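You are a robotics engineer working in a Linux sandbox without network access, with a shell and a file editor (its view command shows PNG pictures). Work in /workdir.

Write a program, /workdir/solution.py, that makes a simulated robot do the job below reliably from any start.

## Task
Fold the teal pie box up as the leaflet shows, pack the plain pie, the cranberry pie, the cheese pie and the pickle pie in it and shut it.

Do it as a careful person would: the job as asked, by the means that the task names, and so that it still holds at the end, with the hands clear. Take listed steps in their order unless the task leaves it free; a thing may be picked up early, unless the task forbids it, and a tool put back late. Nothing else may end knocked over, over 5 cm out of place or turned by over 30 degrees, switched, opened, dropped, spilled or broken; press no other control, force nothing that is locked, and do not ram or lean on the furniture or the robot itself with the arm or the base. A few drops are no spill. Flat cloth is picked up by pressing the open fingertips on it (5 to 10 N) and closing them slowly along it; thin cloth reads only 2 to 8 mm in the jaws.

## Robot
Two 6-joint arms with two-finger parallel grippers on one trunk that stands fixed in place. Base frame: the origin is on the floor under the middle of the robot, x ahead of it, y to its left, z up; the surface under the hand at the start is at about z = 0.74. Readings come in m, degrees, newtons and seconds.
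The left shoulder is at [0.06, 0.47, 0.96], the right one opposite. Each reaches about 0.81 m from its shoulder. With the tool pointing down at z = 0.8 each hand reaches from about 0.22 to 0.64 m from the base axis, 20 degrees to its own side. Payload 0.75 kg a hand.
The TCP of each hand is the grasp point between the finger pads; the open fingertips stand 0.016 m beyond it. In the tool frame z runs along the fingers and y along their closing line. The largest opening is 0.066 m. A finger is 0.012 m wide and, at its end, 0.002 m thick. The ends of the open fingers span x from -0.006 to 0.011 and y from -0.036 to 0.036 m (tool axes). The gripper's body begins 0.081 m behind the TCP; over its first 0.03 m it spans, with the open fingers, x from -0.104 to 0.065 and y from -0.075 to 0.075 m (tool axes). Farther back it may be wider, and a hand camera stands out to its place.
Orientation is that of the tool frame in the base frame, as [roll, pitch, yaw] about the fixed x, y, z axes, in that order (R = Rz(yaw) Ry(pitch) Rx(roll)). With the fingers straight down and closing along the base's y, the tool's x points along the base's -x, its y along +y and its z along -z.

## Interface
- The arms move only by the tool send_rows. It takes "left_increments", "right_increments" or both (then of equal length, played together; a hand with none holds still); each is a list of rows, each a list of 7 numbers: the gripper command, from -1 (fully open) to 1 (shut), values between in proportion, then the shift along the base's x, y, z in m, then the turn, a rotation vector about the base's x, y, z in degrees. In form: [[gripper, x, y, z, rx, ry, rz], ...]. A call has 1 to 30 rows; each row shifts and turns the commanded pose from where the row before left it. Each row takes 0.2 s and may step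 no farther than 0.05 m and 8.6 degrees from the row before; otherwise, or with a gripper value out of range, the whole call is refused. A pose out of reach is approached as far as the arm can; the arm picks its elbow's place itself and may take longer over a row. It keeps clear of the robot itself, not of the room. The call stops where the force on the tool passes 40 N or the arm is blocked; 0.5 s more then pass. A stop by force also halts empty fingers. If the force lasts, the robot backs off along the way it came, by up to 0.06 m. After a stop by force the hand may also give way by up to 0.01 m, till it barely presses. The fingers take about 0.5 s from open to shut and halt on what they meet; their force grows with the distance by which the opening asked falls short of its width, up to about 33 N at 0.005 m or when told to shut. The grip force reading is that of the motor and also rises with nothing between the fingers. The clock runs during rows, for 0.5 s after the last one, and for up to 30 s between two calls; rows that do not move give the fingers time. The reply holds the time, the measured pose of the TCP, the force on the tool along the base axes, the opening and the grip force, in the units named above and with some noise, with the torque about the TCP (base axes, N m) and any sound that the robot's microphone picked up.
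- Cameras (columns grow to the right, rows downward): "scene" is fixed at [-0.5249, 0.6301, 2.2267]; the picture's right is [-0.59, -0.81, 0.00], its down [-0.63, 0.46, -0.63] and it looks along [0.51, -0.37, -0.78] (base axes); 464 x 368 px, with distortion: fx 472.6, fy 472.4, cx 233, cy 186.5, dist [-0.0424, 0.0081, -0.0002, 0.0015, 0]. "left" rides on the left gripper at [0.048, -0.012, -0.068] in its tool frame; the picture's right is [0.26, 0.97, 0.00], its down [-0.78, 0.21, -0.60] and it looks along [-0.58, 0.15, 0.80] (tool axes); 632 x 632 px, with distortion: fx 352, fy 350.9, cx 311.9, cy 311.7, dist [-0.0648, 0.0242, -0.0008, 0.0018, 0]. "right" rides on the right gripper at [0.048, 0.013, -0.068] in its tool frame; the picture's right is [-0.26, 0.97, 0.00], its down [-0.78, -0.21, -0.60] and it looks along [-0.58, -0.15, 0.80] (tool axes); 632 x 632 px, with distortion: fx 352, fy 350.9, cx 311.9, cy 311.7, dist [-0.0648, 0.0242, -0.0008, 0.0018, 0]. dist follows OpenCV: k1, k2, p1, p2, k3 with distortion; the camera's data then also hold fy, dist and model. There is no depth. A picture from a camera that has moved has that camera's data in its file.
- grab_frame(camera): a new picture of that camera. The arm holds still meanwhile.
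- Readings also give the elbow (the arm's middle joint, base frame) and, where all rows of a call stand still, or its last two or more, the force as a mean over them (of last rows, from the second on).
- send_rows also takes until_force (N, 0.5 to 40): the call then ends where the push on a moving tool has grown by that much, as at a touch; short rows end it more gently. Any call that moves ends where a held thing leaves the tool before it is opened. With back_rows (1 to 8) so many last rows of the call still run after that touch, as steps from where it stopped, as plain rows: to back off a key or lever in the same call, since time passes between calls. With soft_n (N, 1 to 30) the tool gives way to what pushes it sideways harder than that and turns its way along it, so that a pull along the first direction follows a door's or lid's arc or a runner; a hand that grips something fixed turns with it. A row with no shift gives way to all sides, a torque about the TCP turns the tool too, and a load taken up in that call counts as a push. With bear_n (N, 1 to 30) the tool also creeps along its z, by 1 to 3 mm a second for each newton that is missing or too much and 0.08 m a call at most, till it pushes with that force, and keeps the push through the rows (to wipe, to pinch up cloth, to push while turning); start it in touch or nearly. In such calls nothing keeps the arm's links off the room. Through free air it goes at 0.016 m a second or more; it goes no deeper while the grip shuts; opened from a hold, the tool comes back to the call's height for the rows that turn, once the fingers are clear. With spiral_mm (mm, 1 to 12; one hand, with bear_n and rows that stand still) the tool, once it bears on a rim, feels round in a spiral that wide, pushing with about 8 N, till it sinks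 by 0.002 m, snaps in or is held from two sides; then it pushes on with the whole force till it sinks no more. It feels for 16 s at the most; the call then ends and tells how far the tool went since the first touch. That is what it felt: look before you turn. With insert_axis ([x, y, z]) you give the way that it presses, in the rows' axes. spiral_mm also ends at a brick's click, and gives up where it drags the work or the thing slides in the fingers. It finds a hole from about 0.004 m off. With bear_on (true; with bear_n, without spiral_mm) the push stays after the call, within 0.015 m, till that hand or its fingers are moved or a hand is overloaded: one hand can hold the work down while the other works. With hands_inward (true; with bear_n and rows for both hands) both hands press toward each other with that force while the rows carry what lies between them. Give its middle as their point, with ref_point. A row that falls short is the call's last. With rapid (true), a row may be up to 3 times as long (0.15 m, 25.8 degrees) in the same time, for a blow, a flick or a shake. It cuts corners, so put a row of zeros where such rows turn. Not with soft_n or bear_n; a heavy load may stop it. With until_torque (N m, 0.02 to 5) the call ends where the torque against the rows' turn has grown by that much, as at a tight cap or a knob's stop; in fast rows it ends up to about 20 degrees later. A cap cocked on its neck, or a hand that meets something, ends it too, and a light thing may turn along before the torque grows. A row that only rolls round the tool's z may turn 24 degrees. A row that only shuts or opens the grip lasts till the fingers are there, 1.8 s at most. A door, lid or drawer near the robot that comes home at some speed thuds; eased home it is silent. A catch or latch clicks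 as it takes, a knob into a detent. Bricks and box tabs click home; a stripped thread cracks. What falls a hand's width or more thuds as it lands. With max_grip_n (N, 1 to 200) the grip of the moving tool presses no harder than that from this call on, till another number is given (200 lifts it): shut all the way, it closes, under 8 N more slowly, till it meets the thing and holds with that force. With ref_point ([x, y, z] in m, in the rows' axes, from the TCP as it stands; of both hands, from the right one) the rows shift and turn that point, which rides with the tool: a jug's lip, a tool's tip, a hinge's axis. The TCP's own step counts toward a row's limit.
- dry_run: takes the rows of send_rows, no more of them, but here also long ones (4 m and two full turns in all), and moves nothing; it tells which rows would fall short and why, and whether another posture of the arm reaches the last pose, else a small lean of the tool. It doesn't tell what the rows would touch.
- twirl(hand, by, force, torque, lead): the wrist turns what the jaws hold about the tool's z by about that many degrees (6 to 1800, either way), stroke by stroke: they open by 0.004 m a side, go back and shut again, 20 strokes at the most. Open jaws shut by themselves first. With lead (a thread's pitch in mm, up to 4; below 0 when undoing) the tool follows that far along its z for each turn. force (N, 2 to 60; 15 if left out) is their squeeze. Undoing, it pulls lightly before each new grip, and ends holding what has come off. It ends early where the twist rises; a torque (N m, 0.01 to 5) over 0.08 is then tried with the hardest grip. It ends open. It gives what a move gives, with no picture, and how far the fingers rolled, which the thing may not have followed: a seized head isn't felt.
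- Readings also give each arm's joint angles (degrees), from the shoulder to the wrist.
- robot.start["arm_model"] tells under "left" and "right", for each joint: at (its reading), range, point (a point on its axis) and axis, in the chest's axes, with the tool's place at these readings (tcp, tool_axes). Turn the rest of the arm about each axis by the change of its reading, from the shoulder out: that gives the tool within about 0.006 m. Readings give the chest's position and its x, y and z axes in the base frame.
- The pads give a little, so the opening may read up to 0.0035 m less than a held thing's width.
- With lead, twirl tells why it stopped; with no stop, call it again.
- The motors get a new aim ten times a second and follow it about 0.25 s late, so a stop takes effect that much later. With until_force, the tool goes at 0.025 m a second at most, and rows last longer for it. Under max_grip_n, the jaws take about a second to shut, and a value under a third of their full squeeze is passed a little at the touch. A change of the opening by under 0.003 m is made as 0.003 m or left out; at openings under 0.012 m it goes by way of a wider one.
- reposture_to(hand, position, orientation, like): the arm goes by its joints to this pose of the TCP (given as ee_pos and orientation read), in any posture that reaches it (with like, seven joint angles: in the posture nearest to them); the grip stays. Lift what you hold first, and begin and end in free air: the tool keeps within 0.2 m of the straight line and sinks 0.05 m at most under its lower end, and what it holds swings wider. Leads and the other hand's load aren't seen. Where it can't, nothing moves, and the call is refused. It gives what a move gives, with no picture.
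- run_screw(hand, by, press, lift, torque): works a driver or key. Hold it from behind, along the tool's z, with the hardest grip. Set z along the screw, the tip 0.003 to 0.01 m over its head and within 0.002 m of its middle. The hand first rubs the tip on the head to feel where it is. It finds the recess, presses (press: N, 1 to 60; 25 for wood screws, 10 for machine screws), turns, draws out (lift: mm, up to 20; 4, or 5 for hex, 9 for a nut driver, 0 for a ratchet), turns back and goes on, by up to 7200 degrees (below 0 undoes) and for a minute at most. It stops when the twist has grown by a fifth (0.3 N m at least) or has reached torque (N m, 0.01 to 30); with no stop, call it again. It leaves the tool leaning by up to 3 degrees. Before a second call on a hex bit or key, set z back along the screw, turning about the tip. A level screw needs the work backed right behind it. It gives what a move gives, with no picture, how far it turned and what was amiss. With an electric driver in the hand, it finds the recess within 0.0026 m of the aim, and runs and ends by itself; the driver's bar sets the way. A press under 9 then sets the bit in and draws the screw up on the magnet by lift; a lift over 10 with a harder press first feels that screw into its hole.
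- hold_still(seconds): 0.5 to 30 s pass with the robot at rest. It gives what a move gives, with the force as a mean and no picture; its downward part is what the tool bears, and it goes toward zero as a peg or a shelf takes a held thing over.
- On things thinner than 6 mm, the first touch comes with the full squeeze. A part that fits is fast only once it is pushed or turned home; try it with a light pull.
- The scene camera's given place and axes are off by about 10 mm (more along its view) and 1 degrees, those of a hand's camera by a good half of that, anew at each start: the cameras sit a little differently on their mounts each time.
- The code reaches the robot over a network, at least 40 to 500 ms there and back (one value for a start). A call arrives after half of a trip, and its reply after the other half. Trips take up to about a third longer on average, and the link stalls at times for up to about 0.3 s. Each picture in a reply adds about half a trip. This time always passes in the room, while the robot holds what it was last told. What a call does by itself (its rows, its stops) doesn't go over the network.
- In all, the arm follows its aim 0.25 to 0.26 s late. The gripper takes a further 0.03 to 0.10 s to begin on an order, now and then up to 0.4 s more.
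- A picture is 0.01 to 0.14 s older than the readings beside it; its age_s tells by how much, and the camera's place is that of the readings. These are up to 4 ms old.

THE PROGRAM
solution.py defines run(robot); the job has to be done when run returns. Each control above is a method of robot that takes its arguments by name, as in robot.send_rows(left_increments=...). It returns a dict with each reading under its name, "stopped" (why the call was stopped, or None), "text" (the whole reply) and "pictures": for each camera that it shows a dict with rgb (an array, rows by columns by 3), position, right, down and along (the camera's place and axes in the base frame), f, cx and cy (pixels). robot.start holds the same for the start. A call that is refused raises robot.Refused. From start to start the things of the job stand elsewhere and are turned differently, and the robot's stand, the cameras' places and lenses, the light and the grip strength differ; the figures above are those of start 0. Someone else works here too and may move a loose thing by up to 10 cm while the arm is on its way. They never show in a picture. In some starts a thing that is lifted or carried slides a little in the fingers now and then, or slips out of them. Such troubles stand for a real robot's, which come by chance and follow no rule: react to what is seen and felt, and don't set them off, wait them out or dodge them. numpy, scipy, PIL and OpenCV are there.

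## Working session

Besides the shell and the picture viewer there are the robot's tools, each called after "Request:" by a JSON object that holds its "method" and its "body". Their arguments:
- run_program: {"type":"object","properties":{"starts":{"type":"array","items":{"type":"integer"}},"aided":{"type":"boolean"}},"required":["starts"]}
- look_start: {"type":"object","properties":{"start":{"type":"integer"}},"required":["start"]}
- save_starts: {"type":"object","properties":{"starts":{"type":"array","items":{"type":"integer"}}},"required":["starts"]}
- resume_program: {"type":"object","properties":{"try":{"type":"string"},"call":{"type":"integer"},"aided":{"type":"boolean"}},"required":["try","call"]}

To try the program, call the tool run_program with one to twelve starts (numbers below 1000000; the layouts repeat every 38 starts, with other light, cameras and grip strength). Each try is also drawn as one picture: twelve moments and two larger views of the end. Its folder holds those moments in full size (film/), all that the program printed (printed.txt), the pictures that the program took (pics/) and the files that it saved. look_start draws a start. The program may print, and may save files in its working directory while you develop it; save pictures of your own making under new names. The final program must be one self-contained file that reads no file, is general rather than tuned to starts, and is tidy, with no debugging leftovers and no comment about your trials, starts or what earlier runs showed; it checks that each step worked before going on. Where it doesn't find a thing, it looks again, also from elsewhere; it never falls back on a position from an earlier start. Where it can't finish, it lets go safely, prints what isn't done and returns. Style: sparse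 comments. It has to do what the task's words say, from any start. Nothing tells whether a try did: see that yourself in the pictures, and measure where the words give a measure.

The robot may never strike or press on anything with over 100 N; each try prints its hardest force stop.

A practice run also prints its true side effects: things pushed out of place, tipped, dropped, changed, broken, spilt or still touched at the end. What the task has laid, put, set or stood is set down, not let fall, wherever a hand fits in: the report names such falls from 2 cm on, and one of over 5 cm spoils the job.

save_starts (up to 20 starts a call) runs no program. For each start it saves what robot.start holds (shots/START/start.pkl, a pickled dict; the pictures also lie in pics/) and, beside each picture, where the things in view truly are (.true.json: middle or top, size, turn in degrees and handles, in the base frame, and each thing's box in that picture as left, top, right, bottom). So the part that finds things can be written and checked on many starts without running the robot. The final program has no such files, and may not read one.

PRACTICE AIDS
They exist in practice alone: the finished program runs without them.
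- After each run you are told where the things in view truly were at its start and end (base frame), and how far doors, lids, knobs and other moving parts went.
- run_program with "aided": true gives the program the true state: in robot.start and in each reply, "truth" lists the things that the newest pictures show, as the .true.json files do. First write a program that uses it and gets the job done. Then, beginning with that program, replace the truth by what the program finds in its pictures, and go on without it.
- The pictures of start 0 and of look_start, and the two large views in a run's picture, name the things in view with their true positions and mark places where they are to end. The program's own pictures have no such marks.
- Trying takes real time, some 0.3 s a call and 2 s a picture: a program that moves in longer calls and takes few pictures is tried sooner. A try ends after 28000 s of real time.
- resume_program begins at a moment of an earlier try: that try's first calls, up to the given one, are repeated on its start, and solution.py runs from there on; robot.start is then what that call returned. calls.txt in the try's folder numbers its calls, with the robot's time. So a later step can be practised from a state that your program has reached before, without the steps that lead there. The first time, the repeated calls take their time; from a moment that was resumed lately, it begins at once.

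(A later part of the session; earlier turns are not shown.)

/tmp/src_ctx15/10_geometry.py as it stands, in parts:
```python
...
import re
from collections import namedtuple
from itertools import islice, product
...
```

```bash
cd /workdir; cat src/77_pies.py src/80_close.py src/36_things.py
```

```text
# ---------------------------------------------------------------- the pies

PIE_FORCE, PIE_WIDTH = 4.0, 2 * PIE_RADIUS
PACKED_TOP = CARD + PIE_HEIGHT
SLOTS = [vec(x, y, PACKED_TOP) for y in (38, -34) for x in (36, -36)]


def pie_grasp(top, heading, tilt):
    """The tool's pose with upright pads on the sides of a pie."""
    R = rot(Z * heading) @ rot(Y * tilt) @ aim(-Z, X)
    return pose(top - Z * 14 - R @ vec(TIP_X, 0, TIP_Z - 7.5), R)


def carry_stops(box, source, target, tilt, headings):
    """Above the pie, round it, shut; up, across and down; open and away."""
    way = np.linspace(source, target, 7)
    P = box.outline()
    below = P[np.linalg.norm(P[:, None, :2] - np.linspace(source, target, 30)[:, :2], axis=-1).min(1) < 60, 2]
    level = max(below.max(initial=0), PIE_TOP + 5) + 16 + PIE_HEIGHT
    first, last = pie_grasp(source, headings[0], tilt), pie_grasp(target, headings[1], tilt)
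    across = [pie_grasp(vec(*p[:2], level), heading, tilt) for p, heading in zip(way, np.linspace(*headings, 7))]
    return [Stop(T, opening, NO_FORCE, box) for T, opening in [
        (shifted(first, Z * 55), MAX_OPEN), (first, MAX_OPEN), (shifted(first, Z * 12), PIE_WIDTH), *((T, PIE_WIDTH) for T in across),
        (shifted(last, Z * 25), PIE_WIDTH), (last, PIE_WIDTH + 9), (shifted(last, Z * 30), PIE_WIDTH + 9),
        (shifted(last, Z * 70), PIE_WIDTH + 9)]]


class Packer(LidFolder):
    def pie_grasps(self, hand, top, tilt, opening):
        """The headings, best first with their costs, from which a hand gets at a pie."""
        headings, found = np.arange(-180, 180, 15.0), []
        ends = np.array([pie_grasp(top, heading, tilt) for heading in headings])
        room = np.minimum(*(ease(inverses(hand, pose(Z * z) @ ends) - self[hand].errors[:6]) for z in (0, 70)))
        for heading, T, slack in zip(headings[room > 3], ends[room > 3], room[room > 3]):
            stops = [Stop(shifted(T, Z * z), opening, NO_FORCE, self.box) for z in (0, 25)]
            Q = self.joints_along(hand, stops)
            gap = -1 if Q is None else self.room_along(hand, Q, stops, ["floor"])
            if gap >= 0:
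                found.append((6 / slack + 3 / (gap + 2), heading))
        return sorted(found)[:5]

    def plan_carry(self, kind, slot):
        source, groups = self.pies.pop(kind), []
        for hand in HANDS:
            options = []
            for tilt in range(-42, 43, 7):
                picks = self.pie_grasps(hand, source, tilt, MAX_OPEN)
                options += [(a + b + (tilt / 45) ** 2 + abs(end - start) / 400, 0,
                             lambda box, how=(tilt, (start, end)): carry_stops(box, self.pies.get(kind, source), box.at(*slot), *how))
                            for b, heading in (self.pie_grasps(hand, self.box.at(*slot), tilt, PIE_WIDTH + 9) if picks else ())
                            for a, start in picks for end in (heading - 360, heading, heading + 360) if abs(end - start) < 200]
            groups.append((hand, options, ["floor"], None, 6))
        plan = self.best_of(groups)
        self.pies[kind] = source
        return plan

    def has_pie(self, hand):
        return self[hand].grip == 0 and PIE_WIDTH - 15 < self[hand].opening < PIE_WIDTH + 4

    def set_down(self, hand, down):
        self.move(hand, [shifted(down, Z * 14)], step=5, carrying=True)
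        self.home_in(hand, 1.5, carrying=True)
        self.move(hand, [down], step=2.5, carrying=True)
        self.grip(hand, PIE_WIDTH + 9, 3)
        self.move(hand, [shifted(down, Z * z) for z in (30, 70)], step=5)

    def carry(self, plan, kind, slot):
        """Takes a pie where it is seen and sets it down in its slot, or puts it back if the way there is cut short."""
        hand, arm = plan.hand, self[plan.hand]
        self.park(self.other(hand))
        self.take_up(plan)
        top, share = fit_pie(self.look(hand), self.pies[kind], 3.0)
        if share < 0.4 or np.linalg.norm(top - self.pies[kind]) > 16:
            raise Astray(f"the {kind} pie is not where it was")
        self.pies[kind] = top
        way = [stop.T for stop in plan.stops(self.box)]
        self.move(hand, [shifted(way[1], Z * 28)], step=5)
        self.home_in(hand, 1.5)
        self.move(hand, way[1:2], step=4)
        self.grip(hand, 0, 8, max_grip_n=PIE_FORCE)
        taken, held = arm.T, apply(inv(arm.T), top)
        try:
            for part, step in ((way[2:3], 4), (way[3:-4], 12), ([], 0)):
                if not self.has_pie(hand):
                    raise Astray(f"the {kind} pie is not in the fingers")
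                if part:
                    self.move(hand, part, step=step, turn=4, carrying=True)
            view = self.look(hand)
            top, share = fit_pie(view, apply(arm.T, held), 4.0)
            self.pies[kind] = top if share > 0.3 else apply(arm.T, held)
            self.observe(hand, view)
            turn = way[-3][:3, :3]
            self.set_down(hand, pose(self.box.at(*slot) - turn @ apply(inv(arm.T), self.pies[kind]), turn))
            self.pies[kind] = self.box.at(*slot)
        except Astray:
            self.pies[kind] = vec(*apply(arm.T, held)[:2], PIE_TOP)
            if self.has_pie(hand):
                self.move(hand, [shifted(T, Z * (way[3] - T)[2, 3]) for T in (arm.T, taken)], step=10, carrying=True)
                self.set_down(hand, taken)
                self.pies[kind] = apply(taken, held)
            raise
# ---------------------------------------------------------------- shutting the lid

LID_AJAR = 70.0
# The front hand's tilt, place and push; the rear hand's tilt and downward push.
SHUTTING = ((30, -115, 0, 29, 3), (30, -100, 1.5, 29, 3), (30, -90, 3, 29, 3), (34, -82, 4.5, 29, 4), (40, -76, 6, 29, 5),
            (42, -75, 6, 29, 6), (42, -75, 6, 26, 8), (42, -75, 6, 23, 10), (42, -76, 6, 20, 12), (42, -78, 6, 17, 12),
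            (42, -86, 3, 15, 11), (42, -110, 0, 14, 10), (42, -130, 0, 10, 12), (42, -130, 0, 8, 15))


def fork(end, tilt, yaw, flip):
    """A tool orientation in the box frame that points at the rear (end 1) or front (-1) with one finger over the other, and the lower finger."""
    R = rot(Z * yaw) @ aim(vec(0, -end * sin(tilt), -cos(tilt)), flip * X)
    return R, -end * flip


def rear_stops(box, u, yaw, flip):
    """The lower finger sets the back wall upright; then the hand turns about it, and the upper finger brings the lid over."""
    def stop(tilt, y, force, back=90.0, z=36.0):
        R, low = fork(1, tilt, yaw * tilt / 70, flip)
        opening = MAX_OPEN if force else (height - 39) / sin(tilt)
        T = pose(vec(u, y, z) - R @ fingertip(opening, low), R)
        tip = apply(T, fingertip(opening + 2 * TIP_THICK, -low)) - vec(0, 91.5 + 44.9 * cos(back), CARD / 2 + 44.9 * sin(back))
        shape = box.bent({"back": back, "lid": max(max(atan(tip[2], tip[1]) + 1, 52 * (y < far)) - back, box.angles["lid"])})
        return Stop(box.T @ T, opening, box.way(0, -force, 0) - Z * 3 * cos(tilt) * (force > 0), shape, -box.way(*Y))

    back, slope = box.angles["back"], np.clip(box.angles["back"] + box.angles["lid"], 25, 89)
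    height = np.clip(box.point("lid", 0, 309.6)[2] - TABLE - 35, 55, 100)
    far = 132 + 44.9 * cos(back) + (height - 44.9 * sin(back)) * cos(slope) / sin(slope)
    return [stop(68, far + 25, 0, back)] + [stop(68, y, f, b) for y, f, b in zip(np.linspace(far - 18, 93, 5), (0, 1, 2, 4, 7), np.linspace(back, 90, 5))] + \
        [stop(tilt, 93, force) for tilt, force in ((60, 8), (52, 8), (44, 7), (37, 5), (31, 3))]


def fence_stops(box, u, yaw, flip):
    """The shut fingers stand against the front wall."""
    R = box.T[:3, :3] @ fork(-1, 46, yaw, flip)[0]
    T = touching(box, "front", u, -124, R, 0, 0)
    return [Stop(shifted(T, box.way(0, -25, 30)), 0, NO_FORCE, box), Stop(shifted(T, box.way(0, -6, 0)), 0, NO_FORCE, box), Stop(T, 0, NO_FORCE, box)]


def horn_stops(box, u, yaw, flip):
    """The back of the shut fingers pushes the flap's edge in over the front wall and leads it down like a shoehorn."""
    def stop(tilt, y, force, z=58.0):
        R, low = fork(-1, tilt, yaw, flip)
        return Stop(box.T @ pose(vec(u, y, z) - R @ fingertip(2 * TIP_THICK, -low), R), 0, box.way(0, force, 0), box)

    return [stop(32, -140, 0, 62)] + [stop(*row[:3]) for row in SHUTTING] + [stop(42, -150, 0, 90)]


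def press_stops(box, u, yaw, flip):
    """The rear hand turns on about its lower finger, so that the upper one presses the lid down; the last three stops leave it."""
    def stop(tilt, forward, down, y=93.0, z=36.0):
        R, low = fork(1, tilt, yaw * tilt / 70, flip)
        shape = box.bent({"back": 90, "lid": np.interp(tilt, [8, 31], [90, LID_AJAR]), "flap": 90})
        return Stop(box.T @ pose(vec(u, y, z) - R @ fingertip(MAX_OPEN, low), R), MAX_OPEN, box.way(0, -forward, -down), shape)

    return [stop(tilt, force + 1, down) for _, _, force, tilt, down in SHUTTING] + \
        [stop(10, 0, 0, 98, 40), stop(14, 0, 0, 110, 70), stop(25, 0, 0, 135, 115)]


class Closer(Packer):
    def plan_shut(self):
        """Plans for the rear and the front hand, with the joint cost in the first; None if either has none."""
        ajar = {"back": 90, "lid": LID_AJAR}
        hows = [(abs(u) / 30 + (yaw / 20) ** 2, (u, yaw, flip)) for u in (0, -20, 20) for yaw in range(-20, 21, 10) for flip in (-1, 1)]
        rear, front = HANDS[::1 if cos(self.box.yaw) > 0 else -1]
        pushes = self.choose(rear, [(k, -how[2], lambda box, how=how: rear_stops(box, *how) + press_stops(box, *how)) for k, how in hows],
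                             ["back", "lid"], tries=30)
        guides = self.choose(front, [(k, 0, lambda box, how=how: fence_stops(box, *how) + horn_stops(box.bent(ajar | {"flap": 90}), *how))
                                     for k, how in hows], ["front", "ridge", "inner", "flap", "lid"], tries=30)
        return pushes and guides and pushes._replace(cost=(pushes.cost + guides.cost) / 2, hold=guides)

    def shut(self, plan):
        """Brings the lid over with its wings inside the sides, tucks the flap in and presses the lid home."""
        rear, front, count = plan.hand, plan.hold.hand, len(SHUTTING)
        self.take_up(plan._replace(hold=None))
        self.observe(rear)
        pushes = plan.stops(self.box)[:-count - 3]
        fence = self.begin(plan.hold)[:3]
        self.stroke(front, fence)
        self.duet({rear: pushes, front: [fence[-1]._replace(push=-0.8 * stop.push * [1, 1, 0]) for stop in pushes]})
        self.box = self.box.bent({"back": 90, "lid": LID_AJAR})
        guides = plan.hold.stops(self.box)[3:]
        self.stroke(front, [fence[1], guides[0]])
        self.observe(front)
        guides, pushes = plan.hold.stops(self.box)[4:], plan.stops(self.box)[-count - 3:]
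        extra, turn = np.zeros((2, 3)), self.box.T[:3, :3]
        for push, guide in zip(pushes[:count], guides):
            self.duet({hand: [stop._replace(T=shifted(stop.T, turn @ e))] for hand, stop, e in zip((rear, front), (push, guide), extra)}, 4)
            lags = np.array([self[rear].lag, self[front].lag]) @ turn - extra
            lags[1, 1] -= lags[0, 1]
            extra = np.clip(extra + 0.6 * lags * [0, 1, 1], [[0, -9, -12], [0, -5, -5]], [[0, 5, 5], [0, 12, 12]])
        self.pause(20)
        self.duet({rear: pushes[count:], front: guides[-1:] * 3})
        self.box = self.box.bent({"lid": 90, "flap": 90})
        return front
# ---------------------------------------------------------------- finding the leaflet and the pies

LEAFLET_LEAN = 29.5
# The teal drawings on the leaflet: across, up, half width, half height.
DRAWINGS = np.array([(154, 224, 43, 18), (54, 234, 40, 16), (-46, 234, 40, 16), (-149, 234, 43, 16), (153, 148, 41, 19), (54, 147, 42, 16),
                     (-43, 143, 25, 26), (-141, 142, 25, 30), (154, 58, 42, 27), (28, 58, 53, 34), (-123, 54, 40, 38)], float)
PIE_RADIUS, PIE_HEIGHT, PIE_TOP = 25.5, 32.0, TABLE + 35
PIES = ("plain", "cranberry", "cheese", "pickle")
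TOPPINGS = np.array([(0.3, -0.45, 0.2), (0.85, 0.0, -0.5), (0.12, -0.45, 0.25), (0.3, -0.22, -0.65)])  # log r/g, log b/g, log brightness


def ring(count):
    angles = np.arange(count) * 360 / count
    return np.stack([cos(angles), sin(angles), 0 * angles], 1)


def shown(view, P):
    """Pixels of points, and whether the picture shows them."""
    u = view.project(P)
    seen = view.inside(u) & ((P - view.T[:3, 3]) @ view.T[:3, 2] > 30)
    return u, seen & (pick(view.hidden, u) == 0)


def pick(image, u):
    return image[np.clip(u[..., 1] + 0.5, 0, image.shape[0] - 1).astype(int), np.clip(u[..., 0] + 0.5, 0, image.shape[1] - 1).astype(int)]


def spread(places, points):
    """The points of a thing on the table for each of its places (x, y, yaw)."""
    c, s = cos(places[:, 2:]), sin(places[:, 2:])
    x, y, z = points.T
    return np.stack([places[:, :1] + c * x - s * y, places[:, 1:2] + s * x + c * y, TABLE + z + 0 * c], -1)


def find_leaflet(views):
    """The pose of the middle of the leaflet's foot; None if it is not made out."""
    flat = np.array([np.c_[np.zeros(8), d[:2] + k * ring(8)[:, :2] * d[2:]] for d in DRAWINGS for k in (0.55, 1.3)])
    points = flat.reshape(-1, 3) @ rot(Y * LEAFLET_LEAN).T

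    def scores(places):
        total = 0
        for view in views:
            u, seen = shown(view, spread(places, points))
            ink = (pick(view.teal, u) / 0.18).clip(0, 1)
            ink, paper = (np.where(seen, a, 0).reshape(len(places), -1, 2, 8).mean(-1) for a in (ink, (1 - ink) * (pick(view.grey, u) > 70)))
            total = total + (ink[..., 0] * paper[..., 1]).sum(1)
        return total

    places = lattice(np.arange(430, 850, 14.0), np.arange(-200, 480, 14.0), np.arange(-28, 29, 7.0))
    best = places[np.concatenate([scores(part) for part in np.array_split(places, 12)]).argmax()]
    for step in (4, 1.5):
        places = best + lattice(*[np.arange(-3, 4)] * 3) * [step, step, step / 3]
        best, score = places[scores(places).argmax()], scores(places).max()
    return pose((*best[:2], TABLE), rot(Z * best[2])) if score > 3.5 else None


def leaflet_blocks(T):
    return [block(T @ pose(R=rot(Y * LEAFLET_LEAN)), (-3, -214, 0), (60, 214, 312)), block(T, (60, -214, 0), (200, 214, 100))]


def tray_block(tops, height):
    """The tray under the pies, which stand on it in a square."""
    middle = vec(*tops.mean(0)[:2], TABLE)
    corners = (tops - middle)[:, :2] @ [1, 1j]
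    if np.ptp(np.abs(corners)) > 12:
        return block(pose(middle), (-140, -140, -height), (140, 140, height))
    return block(pose(middle, rot(Z * (np.angle((corners ** 4).sum(), deg=True) / 4 + 45))), (-97, -97, -height), (97, 97, height))


def warmth(view):
    return (view.colour[..., 0] - view.colour[..., 2]) / (view.grey + 15)


PIE_RIMS = np.vstack([ring(40) * (PIE_RADIUS - 1.2), ring(40) * (PIE_RADIUS - 3) - Z * (PIE_HEIGHT - 3)])


def pie_outline(view, p):
    """Points on the edge of a pie as the camera sees it, with their pixels and outward normals."""
    P = p + PIE_RIMS
    u = view.project(P)
    order = cv2.convexHull(u.astype(np.float32), returnPoints=False).ravel()
    P, u = P[order], u[order]
    n = unit(np.roll(u, -1, 0) - np.roll(u, 1, 0))[:, ::-1] * [1, -1]
    return P, u, n * np.sign(((u - u.mean(0)) * n).sum(1))[:, None]


def fit_pie(view, p, level_sd=0.1):
    """The middle of a pie's top from its outline, and the share of the outline that was found."""
    warm, level = cv2.GaussianBlur(warmth(view), (0, 0), 1).clip(0, 0.5), p[2]
    prior = np.diag([0.1, 0.1, 30 / level_sd ** 2])
    for reach in (9, 5, 3):
        P, u, n = pie_outline(view, p)
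        J = np.stack([((view.project(P + e) - u) * n).sum(1) for e in (X, Y, Z)], 1)
        scale = np.linalg.norm(J[:, :2], axis=1).mean()
        k = np.linspace(-reach, reach, 31) * scale
        S = u[:, None] + n[:, None] * k[:, None]
        drop = sample(warm, S - n[:, None] * 2) - sample(warm, S + n[:, None] * 2)
        drop *= view.inside(S, 6) & (pick(view.hidden, S) == 0)
        offset, found, step = k[drop.argmax(1)], drop.max(1) > 0.12, np.zeros(3)
        for _ in range(4):
            w = found / (1 + ((offset - J @ step) / (0.4 * reach * scale)) ** 2)
            step = np.linalg.solve(J.T @ (J * w[:, None]) + prior, J.T @ (w * offset) - prior @ Z * (p[2] - level))
        p = p + step
    return p, (found & (np.abs(offset - J @ step) < 2.2 * scale)).mean()


def topping(view, p):
    """How unlike each of the four kinds a pie's top is."""
    top, rim = (sample3(view.colour, view.project(p - Z * 2 + np.vstack([ring(24) * r for r in radii]))) for radii in ((4, 8, 12), (21.5,)))
    r, g, b = top.mean(0) + 3
    return np.linalg.norm(vec(np.log(r / g), np.log(b / g), np.log(top.mean() / np.median(rim.mean(1)))) - TOPPINGS, axis=1) ** 2


def sample3(image, u):
    return np.stack([sample(image[..., i], u) for i in range(3)], -1)


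def find_pies(view, around, reach=230.0, level=PIE_TOP):
    """The pies that a picture shows near a point, each as the middle of its top and its unlikeness to each kind."""
    axis = np.arange(-reach, reach + 1, 3.0)
    grid = lattice(around[0] + axis, around[1] + axis, [level]).reshape(len(axis), -1, 3)
    u, seen = shown(view, grid)
    warm = np.where(seen, (pick(warmth(view), u) > 0.3) - 0.5, 0).astype(np.float32)
    r = np.hypot(*np.meshgrid(*[np.arange(-14, 15) * 3.0] * 2))
    rim, outside = (r > 10) & (r < 24), (r > 29) & (r < 40)
    score = cv2.filter2D(warm, -1, (rim / rim.sum() - 0.6 * outside / outside.sum()).astype(np.float32))
    pies = []
    while score.max() > 0.42 and len(pies) < 6:
        guess = grid[np.unravel_index(score.argmax(), score.shape)]
        score[np.linalg.norm(grid - guess, axis=-1) < 42] = 0
        p, share = fit_pie(view, guess)
        if share > 0.4:
            pies.append((p, topping(view, p)))
    return pies
```

```bash
cd /workdir; sed -i 's/^from collections import namedtuple$/from collections import namedtuple\nfrom contextlib import suppress/' src/10_geometry.py; python3 dev/build.py full; python3 -c "import ast;ast.parse(open('solution.py').read())"; cat dev/exp/full.py; ls runs | tail -42 | tr '\n' ' '; df -h /workdir | tail -1
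```

```text
def run(robot): job(robot)
076_start30 076_start4 076_start6 076_start7 077_start11 077_start15 077_start18 077_start19 077_start21 077_start23 077_start29 077_start32 077_start34 077_start35 077_start36 077_start37 078_start68 078_start75 079_start113 079_start38 079_start39 079_start40 079_start41 079_start42 079_start43 079_start45 079_start46 079_start55 079_start60 079_start62 080_start113 080_start44 080_start47 080_start48 080_start50 080_start51 080_start52 080_start54 080_start55 080_start60 080_start93 080_start98 /dev/vda        252G   13G   69G  16% /
```

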